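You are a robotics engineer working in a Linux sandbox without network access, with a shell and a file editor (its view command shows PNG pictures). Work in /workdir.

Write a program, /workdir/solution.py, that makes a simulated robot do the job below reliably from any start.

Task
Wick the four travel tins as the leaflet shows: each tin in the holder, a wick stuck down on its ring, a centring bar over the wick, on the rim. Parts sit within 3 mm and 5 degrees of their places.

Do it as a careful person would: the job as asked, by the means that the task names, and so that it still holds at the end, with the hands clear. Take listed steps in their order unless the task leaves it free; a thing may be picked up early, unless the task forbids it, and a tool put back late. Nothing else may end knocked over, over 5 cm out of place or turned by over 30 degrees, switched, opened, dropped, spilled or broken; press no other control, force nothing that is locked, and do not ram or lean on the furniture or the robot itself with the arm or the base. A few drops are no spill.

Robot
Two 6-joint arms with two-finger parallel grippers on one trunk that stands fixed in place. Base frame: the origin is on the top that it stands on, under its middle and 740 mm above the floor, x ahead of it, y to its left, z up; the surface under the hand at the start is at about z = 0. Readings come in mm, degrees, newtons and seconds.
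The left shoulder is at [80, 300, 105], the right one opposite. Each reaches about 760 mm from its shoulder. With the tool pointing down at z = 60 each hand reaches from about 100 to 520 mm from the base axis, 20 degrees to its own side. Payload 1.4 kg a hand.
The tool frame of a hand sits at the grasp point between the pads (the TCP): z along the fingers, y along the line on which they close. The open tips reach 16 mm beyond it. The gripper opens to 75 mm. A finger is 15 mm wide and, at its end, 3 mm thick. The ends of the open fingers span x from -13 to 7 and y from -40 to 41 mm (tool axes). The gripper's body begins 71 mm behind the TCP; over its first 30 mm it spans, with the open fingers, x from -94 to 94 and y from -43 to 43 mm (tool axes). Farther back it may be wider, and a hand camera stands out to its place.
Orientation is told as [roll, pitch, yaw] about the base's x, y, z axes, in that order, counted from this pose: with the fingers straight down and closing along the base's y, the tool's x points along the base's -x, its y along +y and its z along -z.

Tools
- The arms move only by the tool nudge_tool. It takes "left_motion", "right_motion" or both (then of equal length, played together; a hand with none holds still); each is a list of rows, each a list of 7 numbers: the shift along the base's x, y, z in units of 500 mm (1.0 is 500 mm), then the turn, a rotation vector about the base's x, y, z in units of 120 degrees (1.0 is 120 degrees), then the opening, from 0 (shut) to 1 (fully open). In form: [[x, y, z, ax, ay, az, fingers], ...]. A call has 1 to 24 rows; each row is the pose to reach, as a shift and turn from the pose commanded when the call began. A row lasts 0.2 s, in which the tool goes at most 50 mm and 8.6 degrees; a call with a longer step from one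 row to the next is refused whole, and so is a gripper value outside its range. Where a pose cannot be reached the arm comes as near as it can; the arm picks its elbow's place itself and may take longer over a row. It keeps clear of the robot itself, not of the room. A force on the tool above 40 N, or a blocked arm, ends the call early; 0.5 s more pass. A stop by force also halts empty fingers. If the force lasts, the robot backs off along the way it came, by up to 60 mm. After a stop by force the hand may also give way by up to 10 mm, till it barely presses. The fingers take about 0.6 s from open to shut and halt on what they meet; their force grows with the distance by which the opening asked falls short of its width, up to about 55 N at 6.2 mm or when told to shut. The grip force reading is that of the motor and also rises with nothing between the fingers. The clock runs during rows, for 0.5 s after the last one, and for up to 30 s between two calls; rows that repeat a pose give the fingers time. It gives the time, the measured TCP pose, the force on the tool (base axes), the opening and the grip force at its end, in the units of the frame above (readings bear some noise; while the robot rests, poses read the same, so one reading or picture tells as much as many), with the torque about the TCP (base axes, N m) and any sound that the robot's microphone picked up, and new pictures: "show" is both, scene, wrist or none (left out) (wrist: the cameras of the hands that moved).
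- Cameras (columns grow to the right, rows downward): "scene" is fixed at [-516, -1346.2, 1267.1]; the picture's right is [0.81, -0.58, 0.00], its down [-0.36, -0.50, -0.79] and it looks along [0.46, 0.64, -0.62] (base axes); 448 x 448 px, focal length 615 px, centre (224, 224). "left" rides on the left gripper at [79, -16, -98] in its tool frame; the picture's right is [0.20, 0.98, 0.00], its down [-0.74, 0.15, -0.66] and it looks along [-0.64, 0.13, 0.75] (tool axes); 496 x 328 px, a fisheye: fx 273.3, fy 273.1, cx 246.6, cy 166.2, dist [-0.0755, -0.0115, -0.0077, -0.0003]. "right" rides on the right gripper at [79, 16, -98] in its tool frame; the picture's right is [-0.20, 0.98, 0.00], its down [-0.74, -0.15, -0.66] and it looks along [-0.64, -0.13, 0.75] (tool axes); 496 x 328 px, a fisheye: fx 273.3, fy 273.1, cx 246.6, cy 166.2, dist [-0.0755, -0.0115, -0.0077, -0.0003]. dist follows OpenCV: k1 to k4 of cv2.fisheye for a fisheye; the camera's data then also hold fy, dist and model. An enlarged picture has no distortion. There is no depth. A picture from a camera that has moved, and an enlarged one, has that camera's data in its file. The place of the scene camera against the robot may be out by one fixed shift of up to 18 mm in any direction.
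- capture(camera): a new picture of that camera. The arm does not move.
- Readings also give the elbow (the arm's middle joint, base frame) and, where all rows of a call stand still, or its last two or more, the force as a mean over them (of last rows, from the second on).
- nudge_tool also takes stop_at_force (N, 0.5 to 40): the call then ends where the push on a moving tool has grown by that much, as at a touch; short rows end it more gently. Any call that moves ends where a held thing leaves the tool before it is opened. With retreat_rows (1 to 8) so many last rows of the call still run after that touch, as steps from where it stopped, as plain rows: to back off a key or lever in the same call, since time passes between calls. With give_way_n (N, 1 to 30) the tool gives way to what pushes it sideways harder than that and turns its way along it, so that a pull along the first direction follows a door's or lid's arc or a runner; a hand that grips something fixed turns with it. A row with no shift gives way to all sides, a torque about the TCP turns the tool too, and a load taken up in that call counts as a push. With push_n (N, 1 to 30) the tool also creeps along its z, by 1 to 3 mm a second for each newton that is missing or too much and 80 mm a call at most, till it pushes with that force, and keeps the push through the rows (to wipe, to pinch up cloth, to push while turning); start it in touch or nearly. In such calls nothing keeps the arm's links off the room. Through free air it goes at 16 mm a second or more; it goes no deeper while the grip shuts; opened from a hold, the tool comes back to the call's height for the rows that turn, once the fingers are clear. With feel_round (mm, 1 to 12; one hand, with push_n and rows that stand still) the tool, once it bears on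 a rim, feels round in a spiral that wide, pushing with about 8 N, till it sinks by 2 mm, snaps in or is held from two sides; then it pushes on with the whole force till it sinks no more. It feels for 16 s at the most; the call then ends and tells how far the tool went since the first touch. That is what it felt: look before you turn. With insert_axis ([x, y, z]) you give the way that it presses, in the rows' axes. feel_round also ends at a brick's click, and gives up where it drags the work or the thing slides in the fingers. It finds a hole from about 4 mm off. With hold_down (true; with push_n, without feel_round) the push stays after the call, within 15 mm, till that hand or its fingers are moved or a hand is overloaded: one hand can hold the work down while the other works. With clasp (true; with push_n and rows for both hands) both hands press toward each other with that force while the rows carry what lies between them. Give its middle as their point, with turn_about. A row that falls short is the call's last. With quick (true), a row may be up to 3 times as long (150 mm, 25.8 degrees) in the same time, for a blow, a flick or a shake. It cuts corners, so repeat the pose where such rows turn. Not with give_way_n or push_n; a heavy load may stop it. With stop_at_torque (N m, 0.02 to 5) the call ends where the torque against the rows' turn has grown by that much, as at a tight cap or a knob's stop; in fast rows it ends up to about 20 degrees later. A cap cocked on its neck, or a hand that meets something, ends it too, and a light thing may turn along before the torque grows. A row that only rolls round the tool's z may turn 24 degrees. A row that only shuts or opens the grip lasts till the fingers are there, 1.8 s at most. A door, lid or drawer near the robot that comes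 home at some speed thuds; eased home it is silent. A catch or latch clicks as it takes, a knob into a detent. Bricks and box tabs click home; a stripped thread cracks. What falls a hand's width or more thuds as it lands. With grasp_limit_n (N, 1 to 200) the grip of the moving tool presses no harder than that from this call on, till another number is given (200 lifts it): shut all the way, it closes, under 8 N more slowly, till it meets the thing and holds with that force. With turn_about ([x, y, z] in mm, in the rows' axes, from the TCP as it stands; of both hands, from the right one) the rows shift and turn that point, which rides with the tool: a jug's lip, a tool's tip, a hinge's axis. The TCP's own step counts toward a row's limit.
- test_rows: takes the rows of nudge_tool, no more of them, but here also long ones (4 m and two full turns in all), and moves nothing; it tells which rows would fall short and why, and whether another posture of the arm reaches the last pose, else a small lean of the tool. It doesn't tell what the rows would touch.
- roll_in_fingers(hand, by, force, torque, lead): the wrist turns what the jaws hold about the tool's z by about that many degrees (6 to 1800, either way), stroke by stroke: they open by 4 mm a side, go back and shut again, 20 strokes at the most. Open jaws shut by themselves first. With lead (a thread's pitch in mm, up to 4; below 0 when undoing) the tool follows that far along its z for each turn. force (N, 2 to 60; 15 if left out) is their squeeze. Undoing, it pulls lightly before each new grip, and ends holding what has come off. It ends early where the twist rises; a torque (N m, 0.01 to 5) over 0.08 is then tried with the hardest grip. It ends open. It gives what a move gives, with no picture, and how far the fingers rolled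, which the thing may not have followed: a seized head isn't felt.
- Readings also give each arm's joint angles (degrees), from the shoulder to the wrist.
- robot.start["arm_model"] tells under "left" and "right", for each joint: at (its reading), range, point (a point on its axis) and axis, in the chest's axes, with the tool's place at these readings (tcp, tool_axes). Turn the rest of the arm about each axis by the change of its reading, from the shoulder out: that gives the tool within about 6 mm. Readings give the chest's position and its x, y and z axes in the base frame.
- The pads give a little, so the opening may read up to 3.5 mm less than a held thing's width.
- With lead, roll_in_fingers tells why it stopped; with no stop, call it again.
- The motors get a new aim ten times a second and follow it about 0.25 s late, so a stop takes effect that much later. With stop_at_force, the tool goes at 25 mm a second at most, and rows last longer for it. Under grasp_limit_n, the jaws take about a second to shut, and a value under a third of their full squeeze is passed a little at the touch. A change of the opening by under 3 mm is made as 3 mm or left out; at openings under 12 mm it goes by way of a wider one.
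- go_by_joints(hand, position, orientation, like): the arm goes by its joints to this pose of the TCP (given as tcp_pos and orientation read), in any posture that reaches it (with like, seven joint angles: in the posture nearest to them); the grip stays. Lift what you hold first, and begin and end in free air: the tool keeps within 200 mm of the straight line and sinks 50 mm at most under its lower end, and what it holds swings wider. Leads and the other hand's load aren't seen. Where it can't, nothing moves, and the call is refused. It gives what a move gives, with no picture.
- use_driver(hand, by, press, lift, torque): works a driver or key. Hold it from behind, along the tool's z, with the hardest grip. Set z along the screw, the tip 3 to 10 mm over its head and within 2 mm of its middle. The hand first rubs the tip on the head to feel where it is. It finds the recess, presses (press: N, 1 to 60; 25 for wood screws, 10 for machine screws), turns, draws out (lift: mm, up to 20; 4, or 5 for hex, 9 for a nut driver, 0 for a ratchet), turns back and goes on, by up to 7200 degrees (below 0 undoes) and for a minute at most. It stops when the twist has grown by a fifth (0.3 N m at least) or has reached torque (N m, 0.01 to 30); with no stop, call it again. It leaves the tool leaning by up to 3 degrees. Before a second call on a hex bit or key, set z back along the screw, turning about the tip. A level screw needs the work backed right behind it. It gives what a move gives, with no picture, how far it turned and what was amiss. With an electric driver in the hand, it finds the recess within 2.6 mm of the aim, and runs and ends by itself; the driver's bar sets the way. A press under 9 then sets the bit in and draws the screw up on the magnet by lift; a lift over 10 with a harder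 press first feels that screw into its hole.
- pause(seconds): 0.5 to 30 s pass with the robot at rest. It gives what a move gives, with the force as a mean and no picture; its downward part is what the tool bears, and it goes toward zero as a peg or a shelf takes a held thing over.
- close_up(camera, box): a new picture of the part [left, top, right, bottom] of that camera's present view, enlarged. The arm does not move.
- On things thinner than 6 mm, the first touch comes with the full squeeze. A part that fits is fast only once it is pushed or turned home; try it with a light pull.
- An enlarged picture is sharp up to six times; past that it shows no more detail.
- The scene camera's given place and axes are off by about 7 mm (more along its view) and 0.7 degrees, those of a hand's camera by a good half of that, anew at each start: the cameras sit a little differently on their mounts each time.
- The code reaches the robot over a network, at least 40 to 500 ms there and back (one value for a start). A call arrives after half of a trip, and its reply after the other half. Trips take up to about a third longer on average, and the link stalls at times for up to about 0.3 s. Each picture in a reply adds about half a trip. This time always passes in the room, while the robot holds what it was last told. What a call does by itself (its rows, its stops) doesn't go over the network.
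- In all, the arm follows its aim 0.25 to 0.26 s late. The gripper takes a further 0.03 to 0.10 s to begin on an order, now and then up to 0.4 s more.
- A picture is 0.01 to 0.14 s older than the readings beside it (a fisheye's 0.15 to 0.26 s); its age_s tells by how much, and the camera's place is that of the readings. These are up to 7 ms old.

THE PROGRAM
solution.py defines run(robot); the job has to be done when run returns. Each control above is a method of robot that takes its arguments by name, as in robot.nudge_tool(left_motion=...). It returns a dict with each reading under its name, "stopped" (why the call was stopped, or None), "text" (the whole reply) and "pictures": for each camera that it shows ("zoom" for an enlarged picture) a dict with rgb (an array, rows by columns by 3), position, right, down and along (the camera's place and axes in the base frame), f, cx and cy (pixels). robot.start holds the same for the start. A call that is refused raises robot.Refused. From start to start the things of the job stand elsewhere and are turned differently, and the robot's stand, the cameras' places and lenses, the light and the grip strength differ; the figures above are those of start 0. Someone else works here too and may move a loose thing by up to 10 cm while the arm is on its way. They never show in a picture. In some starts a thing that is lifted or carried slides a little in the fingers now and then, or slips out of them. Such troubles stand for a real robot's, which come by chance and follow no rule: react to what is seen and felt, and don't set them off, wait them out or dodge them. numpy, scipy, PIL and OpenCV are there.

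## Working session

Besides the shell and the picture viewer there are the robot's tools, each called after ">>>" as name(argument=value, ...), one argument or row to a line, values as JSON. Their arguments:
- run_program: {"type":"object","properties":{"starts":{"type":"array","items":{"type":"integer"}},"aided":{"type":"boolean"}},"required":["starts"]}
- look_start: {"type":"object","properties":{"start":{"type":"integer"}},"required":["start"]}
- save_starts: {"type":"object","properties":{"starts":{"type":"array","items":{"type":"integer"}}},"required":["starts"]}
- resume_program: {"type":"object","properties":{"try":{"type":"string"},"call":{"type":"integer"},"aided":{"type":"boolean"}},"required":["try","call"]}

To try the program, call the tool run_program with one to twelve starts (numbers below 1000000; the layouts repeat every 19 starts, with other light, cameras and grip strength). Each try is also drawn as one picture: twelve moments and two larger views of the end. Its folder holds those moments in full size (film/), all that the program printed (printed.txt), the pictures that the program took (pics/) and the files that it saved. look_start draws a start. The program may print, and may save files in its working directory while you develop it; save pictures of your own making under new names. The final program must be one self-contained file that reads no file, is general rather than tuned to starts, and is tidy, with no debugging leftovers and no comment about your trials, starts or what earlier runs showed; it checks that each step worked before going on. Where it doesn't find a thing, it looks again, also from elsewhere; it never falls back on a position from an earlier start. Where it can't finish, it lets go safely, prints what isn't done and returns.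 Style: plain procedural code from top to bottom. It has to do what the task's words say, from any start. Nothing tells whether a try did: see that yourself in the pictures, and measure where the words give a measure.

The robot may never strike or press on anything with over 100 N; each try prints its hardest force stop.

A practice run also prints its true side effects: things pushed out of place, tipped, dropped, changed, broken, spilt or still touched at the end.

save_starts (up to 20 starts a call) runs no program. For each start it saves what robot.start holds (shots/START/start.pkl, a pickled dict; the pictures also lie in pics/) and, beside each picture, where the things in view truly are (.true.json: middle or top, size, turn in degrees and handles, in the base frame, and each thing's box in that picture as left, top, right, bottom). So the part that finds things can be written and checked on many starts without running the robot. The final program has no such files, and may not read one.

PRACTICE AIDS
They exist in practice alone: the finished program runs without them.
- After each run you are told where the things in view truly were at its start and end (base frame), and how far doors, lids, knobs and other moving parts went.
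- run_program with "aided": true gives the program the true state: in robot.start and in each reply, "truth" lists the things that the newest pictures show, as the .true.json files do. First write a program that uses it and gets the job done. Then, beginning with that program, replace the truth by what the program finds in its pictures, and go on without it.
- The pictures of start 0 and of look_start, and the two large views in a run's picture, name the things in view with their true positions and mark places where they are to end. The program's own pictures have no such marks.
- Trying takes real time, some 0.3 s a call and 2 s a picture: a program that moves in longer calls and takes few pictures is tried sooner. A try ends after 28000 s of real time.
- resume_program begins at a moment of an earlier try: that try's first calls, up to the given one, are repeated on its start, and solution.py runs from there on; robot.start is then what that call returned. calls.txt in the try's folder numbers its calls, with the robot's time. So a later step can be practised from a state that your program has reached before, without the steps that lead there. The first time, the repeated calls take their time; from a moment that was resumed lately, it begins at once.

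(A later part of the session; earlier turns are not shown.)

```bash
cd /workdir/dev; cat p4_tumbled.py; cat p4_measure.py
```

```text
# ---------------------------------------------------------------- finding things however they lie

# For each kind: its rods (radius, from z, to z), hollows of the same form, bricks (lower and upper corner) and points of its core;
# the holds on it (pose of the pads, their depth beyond the TCP, turns of the tool, least and greatest tilt) and the openings for them;
# and the lean from which it still rights itself.
SHAPES = {
    "tin": {"rods": [(TIN_RADIUS, 0, TIN_HEIGHT)], "hollows": [(TIN_RADIUS - 1.5, TIN_FLOOR, 60), (RING_INSIDE + 0.7, TIN_FLOOR, 60)],
            "bricks": [], "core": np.zeros((0, 3)),
            "holds": [(frame([0, 0, z]), depth, range(0, 360, 15), 0, 180) for z, depth in ((20, 5), (25, 9))],
            "openings": (75,), "topples": 35},
    "wick": {"rods": [(TAB_RADIUS, 0.5, 1.5), (WICK_RADIUS, TAB_TOP, WICK_LENGTH)], "hollows": [],
             "bricks": [], "core": np.linspace([0, 0, 8], [0, 0, 86], 9),
             "holds": [(frame([0, 0, z]), 11, range(0, 360, 15), 0, 140) for z in (35, 52, 70)],
             "openings": (24, 13), "topples": 10},
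    "bar": {"rods": [(HUB_RADIUS, LIP_DEPTH, BAR_HEIGHT)], "hollows": [(HOLE_RADIUS, BAR_HEIGHT, 60), (6.3, LIP_DEPTH, LIP_DEPTH)],
            "bricks": [((-ARM_LENGTH, -ARM_HALF_WIDTH, LIP_DEPTH), (ARM_LENGTH, ARM_HALF_WIDTH, ARM_TOP)),
                       *(((x, -ARM_HALF_WIDTH, 0), (x + 3, ARM_HALF_WIDTH, ARM_TOP)) for x in (-ARM_LENGTH, ARM_LENGTH - 3))],
            "core": np.linspace([-32, 0, 7.5], [32, 0, 7.5], 9),
            "holds": [(frame([0, 0, 18]), 11, (90, 270), 0, 70), (frame([0, 0, 19.5]), 11, (90, 270), 80, 110),
                      (frame([0, 0, 14], turn([90, 0, 0])), 12, (0, 180), 0, 180),
                      *((frame([x, 0, z]), 10, (0, 180), 0, 180) for x, z in ((0, 11), (-27, 7), (27, 7))),
                      *((frame([x, 0, 7.5], turn([roll, 0, 0])), 10, (0, 180), 0, 180) for x in (-25, 25) for roll in (45, 90, 135))],
            "openings": (36, 26), "topples": 20},
}
SIGHTS = unit(np.array([(np.sqrt(1 - z * z) * np.cos(2.4 * k), np.sqrt(1 - z * z) * np.sin(2.4 * k), z)
                        for k, z in enumerate(np.linspace(-0.998, 0.998, 400))]))


def is_solid(shape, points):
    """Which points lie well inside a shape."""
    radius, z = np.hypot(points[..., 0], points[..., 1]), points[..., 2]
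    solid = np.zeros(z.shape, bool)
    for size, low, high in shape["rods"]:
        solid |= (radius < size - 0.4) & (z > low + 0.2) & (z < high - 0.2)
    for low, high in shape["bricks"]:
        solid |= ((points > np.add(low, 0.2)) & (points < np.add(high, -0.2))).all(-1)
    for size, low, high in shape["hollows"]:
        solid &= (radius > size + 0.2) | (z < low - 0.2) | (z > high)
    return solid


def outlines(kind):
    """For each direction of sight, a kind's visible edges as 64 pieces: their middles and their courses."""
    shape = SHAPES[kind]
    if "outlines" not in shape:
        ends = [(size, z) for size, *heights in shape["rods"] for z in heights] + [hollow[:2] for hollow in shape["hollows"]]
        edges = [circle([0, 0, z], size, int(np.pi * size), None) for size, z in ends]
        for corners in (np.array(list(product(*zip(*brick)))) for brick in shape["bricks"]):
            edges += [line(a, b, int(np.linalg.norm(b - a) / 2), None) for a, b in combinations(corners, 2) if (a != b).sum() == 1]
        shape["outlines"] = []
        for eye in 250 * SIGHTS:
            flanks = [edge for rod in shape["rods"] for edge in flank_edges(eye, *rod, int((rod[2] - rod[1]) / 2), None)]
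            points, tangents, _ = joined(edges + flanks)
            shown = np.flatnonzero(~is_solid(shape, points + unit(eye - points) * np.arange(0, 72, 0.8)[:, None, None]).any(0))
            chosen = shown[np.linspace(0, len(shown) - 1, 64).astype(int)]
            shape["outlines"].append((points[chosen], tangents[chosen] * len(shown) / 32))
        shape["outlines"] = np.array(shape["outlines"], np.float32)
    return shape["outlines"]


def outline_places(view, kind, poses, stride=1):
    """Where the pieces of a thing's edges lie in a picture at each of these poses, and their courses as complex numbers."""
    poses = (inverse(view["camera"]) @ poses).astype(np.float32)
    eyes = -np.einsum("nij,ni->nj", poses[:, :3, :3], poses[:, :3, 3])
    edges = outlines(kind)[(eyes @ SIGHTS.T).argmax(1), :, ::stride] @ poses[:, None, :3, :3].transpose(0, 1, 3, 2)
    points = edges[:, 0] + poses[:, None, :3, 3]
    places = pixels(view, points)
    return places, (pixels(view, points + edges[:, 1]) - places) @ [1, 1j]


def disc(radius):
    return cv2.getStructuringElement(cv2.MORPH_ELLIPSE, (2 * round(radius) + 1,) * 2)


def accounted_for(view, kind, scale, things):
    """Mask of the picture's parts where something known could be taken for a stray thing of this kind."""
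    alike = [body for thing in things if kind in ("tin", thing["kind"]) for body in bodies_of(thing)]
    mask = outline_mask(view, alike, round(3 * scale)).astype(np.uint8)
    lines = [(WORLD["holder"], holder_edges() + rectangle(45, 195, HOLDER_TOP, 2, None) + rectangle(45, 195, 0, 2, None))]
    if kind != "bar":
        rims = [circle([0, 0, TIN_HEIGHT], TIN_RADIUS, 90, None), circle([0, 0, TIN_FLOOR], RING_INSIDE, 20, None)]
        lines += [(thing["pose"], rims) for thing in things if thing["kind"] == "tin"]
        lines += [(WORLD["plate"], rectangle(100, half, PLATE_TOP - 2, 2, None)) for half in (18, 22, 26, 30)]
    for place in np.clip(project(view, np.vstack([apply(pose, joined(edges)[0]) for pose, edges in lines])), -999, 999):
        cv2.circle(mask, (int(place[0]), int(place[1])), round(2.5 * scale), 1, -1)
    table = np.array([on_level(view, np.dstack(np.indices(mask.shape)[::-1]) + 0.5, z) for z in (0, BAR_HEIGHT * (kind == "bar"))])
    return (mask > 0) | (from_map("clutter", table).max(0) < 8) | (from_map("seen", table[0]) < 0.5) | hand_mask(view)


def evidence_in(view, kind, place, things):
    """What a picture tells of a stray thing near a place: its scale, the edges that may be the thing's (as doubled angles),
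    where it could show any, and how far each pixel lies from the thing's colour."""
    scale = view["f"] / np.linalg.norm(place - view["camera"][:3, 3])
    logs = against_table(view)
    field = -np.square(cv2.Sobel(logs, -1, 1, 0) + 1j * cv2.Sobel(logs, -1, 0, 1)).mean(-1)
    field *= np.tanh(abs(field) / 0.12) / (abs(field) + 1e-9)
    red, light, blue = np.moveaxis(logs, -1, 0)
    wood = outline_mask(view, [apply(WORLD["holder"], box(45, 195, 0, HOLDER_TOP))])
    orange = (red - blue > np.where(wood, 1.15, 0.9)) & (red - light > np.where(wood, 0.62, 0.45))
    pale = cv2.morphologyEx(blue, cv2.MORPH_TOPHAT, disc(4 * scale)) > 0.12
    likely = cv2.dilate({"tin": ~orange, "wick": pale, "bar": orange}[kind].astype(np.uint8), disc(1 + scale))
    coloured = {"tin": ~orange, "wick": (red - light > 0.12) & (blue - light > -0.22) & (light > -0.3), "bar": orange}[kind]
    usable = ~accounted_for(view, kind, scale, things)
    hidden = hand_mask(view) | outline_mask(view, [body for thing in things if thing["kind"] == "tin" for body in bodies_of(thing)], 0)
    return {"view": view, "scale": scale, "edges": field * usable * np.maximum(likely, 0.3 * (kind == "wick")), "usable": usable,
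            "off colour": distance_transform_edt(~(coloured | hidden)) / scale}


def softened(evidence, blur):
    """The same evidence, for poses that may be off by about so many mm."""
    edges, width = evidence["edges"], blur * evidence["scale"]
    edges = cv2.GaussianBlur(np.dstack([edges.real, edges.imag]).astype(np.float32), (0, 0), width) @ [1, 1j] * np.hypot(1, width)
    return evidence | {"edges": edges / np.maximum(1, abs(edges)), "off colour": np.minimum(evidence["off colour"] / blur / 2, 1)}


def looked_up(image, places):
    """The values of a picture at these places, zero outside it."""
    columns, rows = np.moveaxis(np.clip(places + 1, 0, np.array(image.shape[::-1]) + 1).astype(np.int32), -1, 0)
    return np.pad(image, 1)[rows, columns]


def agreement(evidence, kind, poses, stride):
    """For each pose, the length in mm over which the thing's edges run along those of a picture,
    less some for the rest of them and for wrong colours."""
    core = SHAPES[kind]["core"] @ poses[:, :3, :3].transpose(0, 2, 1) + poses[:, None, :3, 3]
    scores = []
    for each in evidence:
        places, courses = outline_places(each["view"], kind, poses, stride)
        lengths = abs(courses) + 1e-6
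        along = (looked_up(each["edges"], places) * courses.conj() ** 2).real / lengths
        scores.append((along - 0.25 * lengths * looked_up(each["usable"], places)).sum(1) * stride / each["scale"]
                      - 10 * looked_up(each["off colour"], project(each["view"], core)).sum(1))
    lowest = (poses[:, 2, :3] @ np.vstack(KINDS[kind]["bodies"]).T).min(1) + poses[:, 2, 3]
    return np.mean(scores, 0) - 10 * np.maximum(0, -6 - lowest)


def middle_of(kind):
    body = np.vstack(KINDS[kind]["bodies"])
    return (body.min(0) + body.max(0)) / 2


def climb(evidence, kind, poses, blurs):
    """Shake many poses, ever more finely, towards the pictures' edges. Gives the best one and its agreement."""
    rng = np.random.default_rng(0)
    middle = middle_of(kind)
    count = 400
    for blur in blurs:
        soft = [softened(each, blur) for each in evidence]
        stride = 2 if blur > 2 else 1
        scores = np.concatenate([agreement(soft, kind, part, stride) for part in np.array_split(poses, len(poses) // 5000 + 1)])
        best = np.argsort(-scores)[:count]
        poses, scores = poses[best], scores[best]
        for _ in range(4):
            tries = 2400 // len(poses)
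            changes = np.tile(np.eye(4), (tries * len(poses), 1, 1))
            steps = rng.normal(size=(len(changes), 6)) * blur * rng.choice([0.3, 0.7, 2], (len(changes), 6), p=[0.5, 0.4, 0.1])
            flips = np.eye(3)[0] * rng.choice([0, 90, 180, 270], (len(changes), 1), p=[0.85, 0.05, 0.05, 0.05])
            changes[:, :3, :3] = turn(steps[:, 3:] * [3 if kind == "bar" else 1.5, 1.5, 1.5]) @ turn(flips)
            changes[:, :3, 3] = steps[:, :3] + middle - changes[:, :3, :3] @ middle
            shaken = np.repeat(poses, tries, 0) @ changes
            gains = agreement(soft, kind, shaken, stride).reshape(len(poses), tries)
            better = gains.max(1) > scores
            poses[better] = shaken.reshape(len(poses), tries, 4, 4)[np.arange(len(poses)), gains.argmax(1)][better]
            scores = np.maximum(scores, gains.max(1))
        count = max(count // 2, 20)
    return poses[scores.argmax()], scores.max()


def find_lying(views, kind, place, reach):
    """The pose of a thing within a reach of a place, however it lies, and how well the pictures agree."""
    rng = np.random.default_rng(0)
    count = 60000
    evidence = [evidence_in(view, kind, place, others()) for view in views]
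    spots = np.r_[place[:2], 0] + rng.uniform(-reach, reach, (count, 3)) * [1, 1, 0]
    floor = ground(spots)
    lure = 1
    for each in evidence:
        density = cv2.GaussianBlur(np.where(each["usable"], abs(each["edges"]) * each["scale"], 0.05), (0, 0), 12 * each["scale"])
        lure *= 0.06 + np.minimum(looked_up(density - 0.05, project(each["view"], spots + (floor[:, None] + 15) * [0, 0, 1])), 0.1)
    chosen = rng.choice(count, count, p=lure / lure.sum())
    resting = np.array([turn([angle, 0, 0]) for angle in (0, 90, 180)])[rng.integers(3, size=count)]
    turns = turn(rng.normal(size=(count, 3)) * rng.choice([2, 15, 60], (count, 1))) @ turn(rng.uniform(0, 360, (count, 1)) * [0, 0, 1]) @ resting
    poses = np.tile(np.eye(4), (count, 1, 1))
    poses[:, :3, :3] = turns
    poses[:, :3, 3] = spots[chosen] - turns @ middle_of(kind)
    poses[:, 2, 3] = floor[chosen] - (turns[:, 2] @ np.vstack(KINDS[kind]["bodies"]).T).min(1) + rng.uniform(-1, 1, count) * rng.choice([0, 16], count)
    return climb(evidence, kind, poses, (4, 3, 2.2, 1.6, 1.2, 0.9))


def openness(views, pose):
    """How much a tin's top looks like its open end: with the black ring deep inside, or else matt grey and no mirror."""
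    rings, tints = [], []
    for view in views:
        eye = apply(inverse(pose), view["camera"][:3, 3])
        if eye[2] - TIN_HEIGHT > 0.15 * np.linalg.norm(eye):
            logs, kernel = against_table(view), disc(1.5 * view["f"] / np.linalg.norm(eye))
            dark = cv2.dilate(cv2.morphologyEx(logs[..., 1], cv2.MORPH_BLACKHAT, kernel), kernel)
            rings.extend(looked_up(dark, project(view, apply(pose, tin_edges(eye)[-1][0]))))
            tints.extend(looked_up(logs[..., 0] - logs[..., 1], project(view, apply(pose, cylinder(16, TIN_HEIGHT, TIN_HEIGHT)))))
    if len(rings) > 8:
        return 2 if np.median(rings) > 0.7 else -2
    return max(-1, 1 - abs(np.median(tints) - 0.3) / 0.06) if tints else 0


def level_shift(view, thing):
    """By how much a picture shows a thing to lie beside its noted place, if it shows it well."""
    shifts = np.array(list(product(np.arange(-9, 9.1, 0.75), np.arange(-9, 9.1, 0.75), [0])))
    evidence = softened(evidence_in(view, thing["kind"], thing["pose"][:3, 3], others(thing)), 1.2)
    poses = np.array([shifted(thing["pose"], shift) for shift in shifts])
    scores = agreement([evidence], thing["kind"], poses, 1) - np.square(shifts).sum(1) / 4
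    note("shift", shifts[scores.argmax()], scores.max())
    return shifts[scores.argmax()] * (scores.max() > 20)


# ---------------------------------------------------------------- measuring things closely

def tin_edges(eye):
    """The edges of a tin that an eye at this place of the tin's frame sees."""
    rim = circle([0, 0, TIN_HEIGHT], TIN_RADIUS, 96, RIM_EDGE)
    far = unit(rim[0][:, :2]) @ unit(eye[:2]) < -0.7
    edges = [only(rim, ~far), (*only(rim, far)[:2], ANY_EDGE)]
    for ring in (circle([0, 0, TIN_FLOOR], RING_OUTSIDE, 32, DARK_EDGE), circle([0, 0, TIN_FLOOR], RING_INSIDE, 32, LIGHT_EDGE)):
        edges.append(only(ring, np.hypot(*seen_at(eye, ring[0], TIN_HEIGHT).T[:2]) < TIN_RADIUS - 2))
    return edges


def flank_edges(eye, radius, low, high, count, look_as):
    """The two sides of an upright rod."""
    side = radius * unit(np.cross([0, 0, 1], eye))
    return [line(side + [0, 0, low], side + [0, 0, high], count, look_as), line([0, 0, high] - side, [0, 0, low] - side, count, look_as)]


def tip_edge(eye):
    """The rounded end of a wick."""
    centre = np.array([0, 0, WICK_LENGTH - WICK_RADIUS])
    side = unit(np.cross([0, 0, 1], eye - centre))
    up = np.cross(unit(eye - centre), side)
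    angle = np.linspace(-0.8, 0.8, 7)[:, None]
    return centre + WICK_RADIUS * (up * np.cos(angle) + side * np.sin(angle)), side * np.cos(angle) - up * np.sin(angle), ANY_EDGE


def wick_edges(eye):
    tab = circle([0, 0, TAB_TOP], TAB_RADIUS, 64, ANY_EDGE)
    facing = unit(tab[0][:, :2]) @ unit(eye[:2])
    return [only(tab, (facing < 0.5) & (facing > -0.95)), tip_edge(eye), *flank_edges(eye, WICK_RADIUS, 10, WICK_LENGTH - 4, 24, ANY_EDGE)]


def seen_at(eye, points, height):
    """Where the lines of sight through these points pass a height."""
    return points + (eye - points) * (height - points[:, 2:]) / (eye[2] - points[:, 2:])


def bar_edges(eye):
    """The outline of a bar, and the top of its hub."""
    top = circle([0, 0, BAR_HEIGHT], HUB_RADIUS, 40, ANY_EDGE)
    far = top[0][:, :2] @ eye[:2] < HUB_RADIUS ** 2
    edges = [only(top, ~far & (np.arange(40) % 2 == 0)), circle([0, 0, BAR_HEIGHT], HOLE_RADIUS, 10, DARK_EDGE)]
    for edge in [(*only(top, far)[:2], ORANGE_EDGE), *flank_edges(eye, HUB_RADIUS, ARM_TOP, BAR_HEIGHT, 6, ORANGE_EDGE)]:
        edges.append(only(edge, abs(seen_at(eye, edge[0], ARM_TOP - 1)[:, 1]) > ARM_HALF_WIDTH + 2))
    for points, tangents, look_as in rectangle(ARM_LENGTH, ARM_HALF_WIDTH, ARM_TOP, 1.6, ORANGE_EDGE):
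        facing = (eye - points[0]) @ np.cross(tangents[0], [0, 0, 1])
        if facing > 0 and abs(tangents[0, 1]) > 0.5:
            points[:, 2] = 0
        elif facing > 10:
            look_as = WOOD_EDGE
        hub = np.min([np.hypot(*seen_at(eye, points, height).T[:2]) for height in np.linspace(ARM_TOP, BAR_HEIGHT, 6)], 0)
        edges.append(only((points, tangents, look_as), hub > HUB_RADIUS + 2))
    return edges


def box(half_x, half_y, low, high):
    return np.array([(a * half_x, b * half_y, z) for a in (-1, 0, 1) for b in (-1, 1) for z in (low, high)])


# For each kind of thing: its edges and convex bodies; the blocks that it fills (half length, half width, rounding, height);
# the opening to take it with and the widths read on it; the height of the fingertips on it and the tool's best tilt;
# the turn that leaves it the same; its height in a pocket; and the gaps over that place to arrive at, to aim from and to be in by.
KINDS = {
    "tin": {"edges": tin_edges, "spot": spot_tins, "bodies": [cylinder(TIN_RADIUS, 0, TIN_HEIGHT)],
            "blocks": [(0, 0, TIN_RADIUS, TIN_HEIGHT)], "opening": 75, "width": (50, 61), "tips": 15, "tilt": 5,
            "period": 15, "seat": POCKET_FLOOR, "gaps": (52, 17, 9)},
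    "wick": {"edges": wick_edges, "spot": spot_wicks,
             "bodies": [cylinder(TAB_RADIUS, 0, TAB_TOP, 8), *(cylinder(WICK_RADIUS, z, z + 22.5, 3) for z in (0, 22.5, 45, 67.5))],
             "blocks": [(0, 0, 3, WICK_LENGTH)], "opening": 24, "width": (0.6, 4), "tips": 53, "tilt": 11,
             "period": 15, "seat": POCKET_FLOOR + TIN_FLOOR, "gaps": (55, 8, 0)},
    "bar": {"edges": bar_edges, "spot": spot_bars,
            "bodies": [box(ARM_LENGTH, ARM_HALF_WIDTH, 0, ARM_TOP), cylinder(HUB_RADIUS, 0, BAR_HEIGHT, 8)],
            "blocks": [(ARM_LENGTH, ARM_HALF_WIDTH, 0, ARM_TOP), (0, 0, HUB_RADIUS, BAR_HEIGHT)], "opening": 36, "width": (14.5, 20),
            "tips": 4.5, "tilt": 5, "period": 180, "seat": POCKET_FLOOR + TIN_HEIGHT - LIP_DEPTH, "gaps": (72, 13, 5)},
}


def bodies_of(thing):
    return [apply(thing["pose"], body) for body in KINDS[thing["kind"]]["bodies"]]


def in_pocket(index):
    """The things that have been put in a pocket, by their kind."""
    return {thing["kind"]: thing for thing in WORLD["things"] if thing["pocket"] == index}


def bar_over(kind, pose):
    """The bar, if any, that lies on the rim over a tin or wick at this pose, as a list."""
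    return [thing for thing in WORLD["things"] if thing["kind"] == "bar" != kind and thing["pocket"] is not None
            and np.linalg.norm((thing["pose"] - pose)[:2, 3]) < 20]


def measure(view, kind, guess, sizes, bodies=(), pivot=None):
    """A thing's pose in a view and the share of its edges found, from a guess and the doubt in it (mm and degrees, about a pivot)."""
    pivot = frame(guess[:3, 3]) if pivot is None else pivot
    to_pivot, from_pivot = inverse(view["camera"]) @ pivot, inverse(pivot) @ guess

    def placing(change):
        return to_pivot @ frame(change[:3], turn(change[3:])) @ from_pivot

    def edges_at(change):
        return KINDS[kind]["edges"](inverse(placing(change))[:3, 3])

    hidden = hand_mask(view) | outline_mask(view, sum(map(bodies_of, bar_over(kind, guess)), list(bodies)))
    scale = view["f"] / np.linalg.norm(placing(np.zeros(6))[:3, 3])
    starts = np.random.default_rng(0).normal(size=(int(60 * sizes[0] ** 2), 6)) * sizes
    rough = rough_fits(view, edges_at(np.zeros(6)), np.array([placing(start) for start in starts]), 1.2 * scale)
    reaches = [max(3, round(scale * reach)) for reach in (2.5, 1.6, 1, 0.7, 0.5, 0.5)]
    fits = [fit_shape(view, edges_at(start), placing, np.diag(np.square(sizes)), reaches, hidden, start)
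            for start in [np.zeros(6), *starts[np.argsort(-rough)[:4]]]]
    change, _, agree, share = max(fits, key=lambda fit: fit[2])
    return view["camera"] @ placing(change), share if agree >= 25 else 0


def is_threaded(view, pose):
    """Whether a pale wick shows in front of the hub of a bar at this pose."""
    red, light, _ = colours_at(against_table(view), project(view, apply(pose, cylinder(1.2, BAR_HEIGHT + 4, BAR_HEIGHT + 8)))).T
    return np.mean(red - light < 0.55) > 0.2
```

```bash
cd /workdir/dev; cat p1_base.py; cat dbg.py audit.py
```

```text
"""Wick four travel tins: tins into the holder, wicks stuck down on the rings, centring bars over the wicks.

The hand cameras find the parts and guide every taking and placing. The holder's edges serve to learn by how much
the arms' readings are off. Each part is looked at after it is placed, and taken again if it is off or was lost.
"""
from itertools import combinations, product

import cv2
import numpy as np
from scipy.ndimage import distance_transform_edt, gaussian_filter, map_coordinates
from scipy.optimize import linear_sum_assignment
from scipy.spatial.transform import Rotation

# Sizes of the parts, in mm.
HOLDER_TOP, POCKET_FLOOR, POCKET_RADIUS, POCKET_PITCH = 16.0, 6.0, 29.6, 90.0
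TIN_RADIUS, TIN_HEIGHT, TIN_FLOOR, RING_INSIDE, RING_OUTSIDE = 29.25, 37.6, 4.0, 8.6, 10.05
WICK_LENGTH, WICK_RADIUS, TAB_RADIUS, TAB_TOP, PLATE_TOP = 90.0, 1.45, 7.7, 2.0, 6.0
BAR_HEIGHT, HUB_RADIUS, HOLE_RADIUS, ARM_LENGTH, ARM_HALF_WIDTH, ARM_TOP, LIP_DEPTH = 22.0, 9.0, 2.4, 35.5, 7.0, 9.0, 6.0

HANDS = ("left", "right")
JOINTS = [0, 1, 3, 4, 5, 6]
TOOL_DOWN = np.diag([-1.0, 1.0, -1.0])
FINGERTIP = (6.0, 39.0, 14.6)

WORLD = {}
ARMS = {}


class Setback(Exception):
    """A step did not work out."""


# ---------------------------------------------------------------- geometry

def turn(vector):
    """Rotation matrix of a rotation vector in degrees."""
    return Rotation.from_rotvec(vector, degrees=True).as_matrix()


def turn_vector(matrix):
    return Rotation.from_matrix(matrix).as_rotvec(degrees=True)


def frame(position=(0, 0, 0), rotation=None):
    pose = np.eye(4)
    pose[:3, 3] = position
    if rotation is not None:
        pose[:3, :3] = rotation
    return pose


def inverse(pose):
    return frame(-pose[:3, :3].T @ pose[:3, 3], pose[:3, :3].T)


def apply(pose, points):
    return np.asarray(points, float) @ pose[:3, :3].T + pose[:3, 3]


def nudged(pose, change):
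    """The pose shifted by change[:3] and turned about its own origin by change[3:6]."""
    return frame(pose[:3, 3] + change[:3], turn(change[3:6]) @ pose[:3, :3])


def shifted(pose, shift):
    return frame(pose[:3, 3] + shift, pose[:3, :3])


def difference(pose, other):
    """The change that leads from other to pose."""
    return np.r_[pose[:3, 3] - other[:3, 3], turn_vector(pose[:3, :3] @ other[:3, :3].T)]


def upright(pose, height):
    return frame([*pose[:2, 3], height], turn([0, 0, bearing(pose[:, 0])]))


def tool_pose(position, heading, tilt):
    """Fingers down, closing across the heading, their tips swung towards it by tilt."""
    return frame(position, turn([0, 0, heading]) @ turn([0, -tilt, 0]) @ TOOL_DOWN)


def wrap(angle, period=360.0):
    return (angle + period / 2) % period - period / 2


def bearing(vector):
    return np.degrees(np.arctan2(vector[1], vector[0]))


def unit(vector):
    return vector / (np.linalg.norm(vector, axis=-1, keepdims=True) + 1e-12)


def squared_up(matrix):
    left, _, right = np.linalg.svd(matrix)
    return left @ right


# ---------------------------------------------------------------- the arms

def set_up_arm(hand):
    start = WORLD["robot"].start
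    model = start["arm_model"][hand]
    chest = np.array(start["chest position"])
    side = 1.0 if hand == "right" else -1.0
    mount = squared_up([[-0.203 * side, -0.7385, -0.643], [0.9792, -0.153 * side, -0.1332 * side], [0, -0.6567, 0.7542]])
    points = np.array(model["point"])[JOINTS] + chest
    ARMS[hand] = {
        "at": np.array(model["at"])[JOINTS],
        "range": np.array(model["range"])[JOINTS],
        "points": points,
        "axes": unit(np.array(model["axis"])[JOINTS]),
        "tool": frame(model["tcp"] + chest, squared_up(np.array(model["tool_axes"]).T)),
        "base": points[0, :2],
        "nominal mount": frame([79, 16.3 * side, -98], mount),
        "mount": frame([79, 16.3 * side, -98], mount),
        "errors": USUAL_ERRORS,
        "spread": np.diag(ERROR_SIZES ** 2),
        "views": [],
        "tried": {kind: [] for kind in KINDS},
        "opening": 1.0,
        "held": None,
        "parked": False,
    }


def forward(hand, angles):
    """Tool poses, joint axes and joint points for rows of joint angles."""
    arm = ARMS[hand]
    angles = np.atleast_2d(angles)
    poses = np.tile(np.eye(4), (len(angles), 1, 1))
    axes, points = [], []
    for axis, point, change in zip(arm["axes"], arm["points"], (angles - arm["at"]).T):
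        axes.append(poses[:, :3, :3] @ axis)
        points.append(poses[:, :3, :3] @ point + poses[:, :3, 3])
        step = np.tile(np.eye(4), (len(angles), 1, 1))
        step[:, :3, :3] = turn(change[:, None] * axis)
        step[:, :3, 3] = point - step[:, :3, :3] @ point
        poses = poses @ step
    return poses @ arm["tool"], np.stack(axes, 1), np.stack(points, 1)


def joint_angles(hand, poses):
    """Joint angles for tool poses, and whether they reach them."""
    arm = ARMS[hand]
    poses = np.asarray(poses).reshape(-1, 4, 4)
    wrist = poses[:, :3, 3] + poses[:, :3, :3] @ [-44, 0, -166]
    around = np.degrees(np.arctan2(wrist[:, 1] - arm["base"][1], wrist[:, 0] - arm["base"][0]))
    heading = np.degrees(np.arctan2(-poses[:, 0, 1], poses[:, 1, 1]))
    angles = np.tile([0.0, 20, 90, 60, 90, 0], (len(poses), 1))
    angles[:, 0] = around * arm["axes"][0, 2]
    angles[:, 5] = wrap(heading - around) * np.sign(arm["axes"][0, 2]) * -1
    for _ in range(14):
        reached, axes, points = forward(hand, angles)
        twist = np.radians(turn_vector(poses[:, :3, :3] @ reached[:, :3, :3].transpose(0, 2, 1)))
        miss = np.c_[poses[:, :3, 3] - reached[:, :3, 3], 200 * twist]
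        rates = np.concatenate([np.cross(axes, reached[:, None, :3, 3] - points), 200 * axes], 2)
        step = np.degrees(np.linalg.solve(rates @ rates.transpose(0, 2, 1) + 20 * np.eye(6), rates @ miss[..., None])[..., 0])
        angles += step / np.maximum(1, np.abs(step).max(1, keepdims=True) / 25)
        angles[:, 2] = np.maximum(angles[:, 2], 12)
    return angles, np.linalg.norm(miss, axis=1) < 1


def read_pose(hand):
    now = WORLD["now"]
    rotation = Rotation.from_euler("xyz", now[hand + "_orientation"], degrees=True).as_matrix()
    return frame(now[hand + "_tcp_pos"], rotation @ TOOL_DOWN)


def read_angles(hand):
    return np.array(WORLD["now"][hand + "_joint angles"])[JOINTS]


# The readings' errors: six joint offsets, three joints' sag, the arm's place and the camera's.
ERROR_SIZES = np.array([1.0, 1.0, 1.0, 3.0, 2.5, 4.0, 0.15, 0.25, 0.4,
                        20.0, 20.0, 3.0, 0.1, 0.15, 2.5, 4.0, 4.0, 4.0, 0.25, 0.25, 0.25])
USUAL_ERRORS = np.r_[np.zeros(6), 0.05, 0.1, 0.4, np.zeros(12)]
VIEW_SCATTER = np.array([0.7, 0.7, 0.5, 0.12, 0.12, 0.15])


def joint_offsets(hand, angles, errors):
    """By how much the joints truly stand off their readings."""
    poses, axes, points = forward(hand, angles)
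    weights = [(points[:, 1] + points[:, 2]) / 2, (points[:, 2] + points[:, 3]) / 2, points[:, 4],
               poses[:, :3, 3] + poses[:, :3, :3] @ [-40, 0, -120]]
    offsets = np.tile(errors[:6], (len(poses), 1))
    for joint in (1, 2, 3):
        for centre, mass in list(zip(weights, (1.2, 1.0, 0.6, 0.8)))[joint - 1:]:
            moment = np.cross(centre - points[:, joint], [0, 0, -0.00981 * mass])
            offsets[:, joint] += errors[5 + joint] * (moment * axes[:, joint]).sum(1)
    return offsets


def base_shift(hand, errors):
    base = frame([*ARMS[hand]["base"], 0])
    return nudged(base, errors[9:15]) @ inverse(base)


def correction(hand, angles, errors):
    """The transforms that take the read tool pose to the true one, for rows of joint angles."""
    return true_poses(hand, angles, errors) @ np.linalg.inv(forward(hand, angles)[0])


def camera_mount(hand, errors):
    return nudged(ARMS[hand]["nominal mount"], errors[15:21])


def true_pose(hand):
    return correction(hand, read_angles(hand), ARMS[hand]["errors"])[0] @ read_pose(hand)


def true_poses(hand, angles, errors):
    return base_shift(hand, errors) @ forward(hand, angles + joint_offsets(hand, angles, errors))[0]


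def base_of(hand):
    return apply(base_shift(hand, ARMS[hand]["errors"]), [*ARMS[hand]["base"], 0])


def posture(hand, poses):
    """Joint readings for true tool poses, and for each the degrees left to the nearest joint limit."""
    arm = ARMS[hand]
    angles, reached = joint_angles(hand, inverse(base_shift(hand, arm["errors"])) @ poses)
    angles -= joint_offsets(hand, angles, arm["errors"])
    margin = np.minimum(angles - arm["range"][:, 0], arm["range"][:, 1] - angles)
    margin[:, 2] = np.minimum(margin[:, 2], (angles[:, 2] - 28) / 2)
    return angles, np.where(reached, margin.min(1), -30)


def reading_for(hand, pose):
    """What the tool's pose has to read for the tool to be at this true pose."""
    return inverse(correction(hand, posture(hand, pose)[0], ARMS[hand]["errors"])[0]) @ pose


def model_cameras(hand, views, errors):
    angles = np.array([view["angles"] for view in views])
    return correction(hand, angles, errors) @ np.array([view["read"] for view in views]) @ camera_mount(hand, errors)


def camera_rates(hand, views):
    """The modelled camera poses of the views, and how they change with each of the errors."""
    errors = ARMS[hand]["errors"]
    cameras = model_cameras(hand, views, errors)
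    rates = np.zeros((len(views), 6, len(errors)))
    for k in range(len(errors)):
        moved = model_cameras(hand, views, errors + 0.01 * np.eye(len(errors))[k])
        rates[:, :3, k] = (moved[:, :3, 3] - cameras[:, :3, 3]) / 0.01
        rates[:, 3:, k] = turn_vector(moved[:, :3, :3] @ cameras[:, :3, :3].transpose(0, 2, 1)) / 0.01
    return cameras, rates


def calibrate(hand):
    """Fit the arm's errors to all views in which the holder told where the camera was."""
    arm = ARMS[hand]
    for _ in range(3):
        normal = np.diag(ERROR_SIZES ** -2.0)
        pull = normal @ (USUAL_ERRORS - arm["errors"])
        if arm["views"]:
            for view, camera, rates in zip(arm["views"], *camera_rates(hand, arm["views"])):
                weight = np.linalg.inv(view["spread"] + np.diag(VIEW_SCATTER ** 2))
                miss = difference(view["camera"], camera)
                weight = weight / (1 + (miss @ weight @ miss / 30 if view.get("used") else 0))
                normal += rates.T @ weight @ rates
                pull += rates.T @ weight @ miss
                view["used"] = True
        if "tips" in arm:
            def tip_places(errors):
                return apply(inverse(camera_mount(hand, errors)), fingertips()).ravel()
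            rates = np.array([tip_places(arm["errors"] + step) - tip_places(arm["errors"] - step)
                              for step in 0.01 * np.eye(len(pull))]).T / 0.02
            normal += rates.T @ rates / 0.1
            pull += rates.T @ (arm["tips"].ravel() - tip_places(arm["errors"])) / 0.1
        arm["spread"] = np.linalg.inv(normal)
        arm["errors"] = arm["errors"] + arm["spread"] @ pull
    arm["mount"] = camera_mount(hand, arm["errors"])


def fingertips():
    return np.array([FINGERTIP, FINGERTIP]) * [[1, -1, 1], [1, 1, 1]]


def call(name, **arguments):
    """Use one of the robot's controls and keep its readings."""
    robot = WORLD["robot"]
    try:
        reply = getattr(robot, name)(**arguments)
    except robot.Refused as refusal:
        raise Setback(f"{name} was refused ({refusal})") from refusal
    if "left_tcp_pos" in reply:
        WORLD["now"] = reply
    return reply


def play(hand, readings, shut_rows=0, **options):
    """One call that takes the tool's reading through these poses, from the one it has, with the fingers shut for some first rows."""
    here = read_pose(hand)
    readings = [*between(here, readings[0], 48, 8.4)[:-1], *readings][:24]
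    rows = [[*(change[:3] / 500), *(change[3:] / 120), 0 if row < shut_rows else ARMS[hand]["opening"]]
            for row, change in enumerate(difference(reading, here) for reading in readings)]
    reply = call("nudge_tool", **{hand + "_motion": np.round(rows, 6).tolist()}, **options)
    held = ARMS[hand]["held"]
    if held:
        before, held["pose"] = held["pose"], true_pose(hand) @ held["grip"]
        if not grips(hand, held) or "left the tool" in (reply["stopped"] or ""):
            back = (before - held["pose"])[:3, 3]
            held["pose"] = upright(shifted(held["pose"], back * min(0.5, 60 / (np.linalg.norm(back) + 1))), 0)
            ARMS[hand]["held"] = None
            for bar in (thing for thing in WORLD["things"] if thing["kind"] == "bar" and thing["pocket"] is not None):
                bar["astray"] |= np.linalg.norm((bar["pose"] - held["pose"])[:2, 3]) < 160
            raise Setback(f"the {held['kind']} slipped out of the fingers")
    if reply["stopped"] and "stop_at_force" not in options:
        raise Setback(f"the {hand} hand was stopped on its way")
    return reply


def grips(hand, thing):
    """Whether the fingers stand as far apart as they do on such a thing."""
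    least, most = KINDS[thing["kind"]]["width"]
    return (0.4 if thing["fallen"] else least) < WORLD["now"][hand + "_opening"] < most


def between(start, goal, step, angle=7):
    """Poses on the straight way to the goal, at most step mm and angle degrees apart."""
    change = difference(goal, start)
    count = int(max(1, np.ceil(np.linalg.norm(change[:3]) / step), np.ceil(np.linalg.norm(change[3:]) / angle)))
    return [nudged(start, change * (k + 1) / count) for k in range(count)]


def follow(hand, readings, **options):
    while True:
        reply = play(hand, readings[:14], **options)
        readings = readings[14:]
        if reply["stopped"] or not len(readings):
            return reply


def move(hand, goal, step=30, **options):
    """Go straight to a true pose."""
    return follow(hand, between(read_pose(hand), reading_for(hand, goal), step), **options)


def settle(hand, goal, within=0.8):
    """Go to a true pose, and make up for what the soft joints fall short."""
    for _ in range(4):
        miss = difference(goal, true_pose(hand))
        if np.linalg.norm(miss * [1, 1, 0.4, 1, 1, 0.6]) < within:
            return
        move(hand, goal)


def set_fingers(hand, width, **options):
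    if ARMS[hand]["opening"] != width / 75:
        ARMS[hand]["opening"] = width / 75
        play(hand, [read_pose(hand)] * 2, **options)


# ---------------------------------------------------------------- pictures

def pixels(view, points):
    """Where points given in the camera's frame lie in the picture."""
    x, y, z = np.moveaxis(np.asarray(points, float), -1, 0)
    if view.get("model") == "fisheye":
        radius = np.hypot(x, y) + 1e-9
        angle = np.minimum(np.arctan2(radius, z), 1.3)
        scale = angle * np.polyval([*view["dist"][::-1], 1], angle ** 2) / radius
    else:
        scale = 1 / np.maximum(z, 1e-3)
    return np.stack([view["cx"] + view["f"] * scale * x, view["cy"] + view.get("fy", view["f"]) * scale * y], -1)


def project(view, points):
    return pixels(view, apply(inverse(view["camera"]), points))


def rays(view, places):
    """Unit directions in the camera's frame through places of the picture."""
    flat = (np.asarray(places, float) - [view["cx"], view["cy"]]) / [view["f"], view.get("fy", view["f"])]
    if view.get("model") != "fisheye":
        return unit(np.concatenate([flat, np.ones_like(flat[..., :1])], -1))
    bent = angle = np.linalg.norm(flat, axis=-1, keepdims=True)
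    for _ in range(8):
        angle = np.minimum(bent / np.polyval([*view["dist"][::-1], 1], angle ** 2), 1.3)
    return np.concatenate([np.sin(angle) * unit(flat), np.cos(angle)], -1)


def on_level(view, places, height):
    """The points at this height that the places of the picture show."""
    camera = view["camera"]
    ways = rays(view, places) @ camera[:3, :3].T
    return camera[:3, 3] + ways * (height - camera[2, 3]) / np.minimum(ways[..., 2:], -0.02)


def sample(image, places):
    return map_coordinates(image, [places[..., 1] - 0.5, places[..., 0] - 0.5], order=1, mode="nearest")


def in_picture(view, places, border=0):
    height, width = view["rgb"].shape[:2]
    return ((places > border) & (places < [width - border, height - border])).all(-1)


def as_view(hand, picture):
    view = dict(picture, hand=hand, angles=read_angles(hand), read=read_pose(hand), opening=WORLD["now"][hand + "_opening"])
    view["camera"] = true_pose(hand) @ ARMS[hand]["mount"]
    view["image"] = gaussian_filter(picture["rgb"].astype(np.float32), (0.6, 0.6, 0))
    return view


def look(hand):
    return as_view(hand, call("capture", camera=hand)["pictures"][hand])


def look_closer(hand, points, border=8):
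    """An enlarged picture that holds these points."""
    lens = WORLD["robot"].start["pictures"][hand]
    size = np.array(lens["rgb"].shape[1::-1])
    places = pixels(lens, apply(inverse(true_pose(hand) @ ARMS[hand]["mount"]), points))
    half = np.clip(np.ptp(places, axis=0).max() / 2 + border, 42, size[1] / 2 - 1)
    middle = np.clip((places.min(0) + places.max(0)) / 2, half, size - half)
    corners = [int(value) for value in np.r_[middle - half, middle + half]]
    return as_view(hand, call("close_up", camera=hand, box=corners)["pictures"]["zoom"])


import pickle as _pk, traceback as _tb, time as _time
np.set_printoptions(suppress=True,linewidth=200,precision=1)
_LOG=[]; _NOTES=[]; _VIEWS=[]
_call=call
def call(name, **a):
    r=_call(name, **a)
    _LOG.append((name,a,{k:v for k,v in r.items() if k not in('pictures','arm_model')}))
    if r.get('stopped') and 'stop_at_force' not in a: note('STOPPED',r['stopped'])
    extra=[l for l in r['text'].split('\n') if not l.startswith(('left_','right_','chest','clock','stop')) and 'joints allow' not in l and l.strip()]
    if extra and name=='nudge_tool': note('TEXT',extra)
    return r
_RECS=[]
def note(*a):
    if isinstance(a[-1],dict): _RECS.append(dict(a[-1],tag=a[0],args=a[1:-1],n=len(_LOG),v=len(_VIEWS)-1,truth=_LOG[-1][2].get('truth'))); a=a[:-1]
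    _NOTES.append(f"{len(_LOG)} v{len(_VIEWS)-1} t{WORLD['now']['clock']:.0f} "+' '.join(f'{x:.2f}' if isinstance(x,float) else str(x) for x in a))
_as_view=as_view
def as_view(hand,picture):
    WORLD['hand']=hand; v=_as_view(hand,picture); v['n']=len(_LOG)
    d={k:x for k,x in v.items() if k!='image'}; d['mount']=ARMS[hand]['mount'].copy(); d['errors']=ARMS[hand]['errors'].copy(); d['things']=[dict(t) for t in WORLD['things']]
    d['rgb']=cv2.imencode('.png',v['rgb'])[1]
    _VIEWS.append(d)
    return v
_print=print
def print(*a): note('PRINT',*a); _print(len(_LOG),*a)
_run=run
def run(robot):
    t0=_time.process_time()
    try: _run(robot)
    except Exception: print(_tb.format_exc()[-700:])
    finally:
        _print('clock',WORLD['now']['clock'],'calls',len(_LOG),'views',len(_VIEWS),'cpu',round(_time.process_time()-t0))
        open('notes.txt','w').write('\n'.join(_NOTES)+'\n')
        _pk.dump(dict(log=_LOG,recs=_RECS,views=_VIEWS,arms={h:{k:v for k,v in a.items() if k!='views'} for h,a in ARMS.items()},world={k:v for k,v in WORLD.items() if k not in('robot','now')}),open('log.pkl','wb'))


# dev only: tip each finished tin about its bar's long axis and read the true tilts
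def audit():
    out=[]; true=[]; _print('OFF',[[round(float(t['off']),1) for t in in_pocket(i).values()] for i in range(4)],'presses',sum('PLAN press' in n for n in _NOTES))
    for index in range(4):
        th=in_pocket(index)
        if 'wick' not in th: out.append('-'); continue
        try:
            pose=shifted(seat('tin',index),[0,0,8]); plans=[]
            for hand in HANDS:
                c=grip_costs(hand,'tin',pose,others(index=index),60)+np.square((TILTS-5)/5)
                plans+=[(c[t,k],hand,TURNS[t],TILTS[k]) for t in (0,12) for k in range(len(TILTS))]
            _,hand,turned,tilt=min(plans); tool=grip_pose('tin',pose,turned,tilt)
            park(HANDS[hand=='left']); set_fingers(hand,75); travel(hand,shifted(tool,[0,0,85]))
            sight_holder(look(hand)); TT=_LOG[-1][2]['truth']; true.append([min(([round(t['centre'][0]),round(t['centre'][1]),round(t['centre'][2])]+[round(wrap(t['yaw'],180))]*(n=='centring') for t in TT if n in t['name']),key=lambda q:np.hypot(*(q[:2]-pocket(index)[:2])),default=None) for n in ('travel tin','tabbed','centring')]); settle(hand,shifted(tool,[0,0,40]),1); move(hand,tool,15); settle(hand,tool,0.8)
            tin=th['tin']; tin['pose']=seat('tin',index); ARMS[hand]['opening']=0; play(hand,[read_pose(hand)]*2,grasp_limit_n=20)
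            tin['grip']=inverse(true_pose(hand))@tin['pose']; ARMS[hand]['held']=tin
            WORLD['things']=[t for t in WORLD['things'] if t['pocket']!=index or t is tin]; tin['pocket']=None
            move(hand,shifted(true_pose(hand),[0,0,20]),5); move(hand,shifted(true_pose(hand),[0,0,110]),20)
            def truth():
                T=call('capture',camera=hand)['truth']; p=tin['pose'][:3,3]
                near={k:[t for t in T if n in t['name'] and np.linalg.norm(np.array(t['centre'])-p)<85] for k,n in (('tin','travel tin'),('wick','tabbed'),('bar','centring'))}
                return {k:v[0] if v else None for k,v in near.items()}
            a=posture(hand,about_base(hand,270,-40,230,0,0))[0][0]; a[5]=0; a[3]-=tilt; swing(hand,a)
            C=np.array([[*a[:3],x,y,z] for x in range(-84,85,3) for y in range(10,171,4) for z in (-90,0,90)]); P=true_poses(hand,C,ARMS[hand]['errors'])@tin['grip']
            b=C[(abs(P[:,2,2]-np.cos(np.radians(62)))*3+abs(P[:,2,1])*5+abs(C-a).sum(1)/1000).argmin()]
            b0=C[(abs(P[:,2,2]-np.cos(np.radians(28)))*6+abs(P[:,2,1])*5+abs(C-a).sum(1)/1000+abs(C-(a+b)/2).sum(1)/500).argmin()]
            t0=truth(); swing(hand,b0); t1=truth()
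            def show(t): return '/'.join('x' if v is None else str(v['tilt']) for v in t.values())
            out.append('stuck' if t1['tin'] and t1['wick'] and t1['tin']['tilt']>20 and abs(t1['tin']['tilt']-t1['wick']['tilt'])<2 else f"{show(t1)}"); note('AUDIT',index,show(t0),show(t1))
            swing(hand,a); set_down(hand)
        except Setback as s:
            out.append(str(s)); 
            try: free_hands()
            except Setback: pass
    _print('TRUE',true); _print('AUDIT',' | '.join(out))
_report=report
def report():
    _report(); audit(); withdraw()
```

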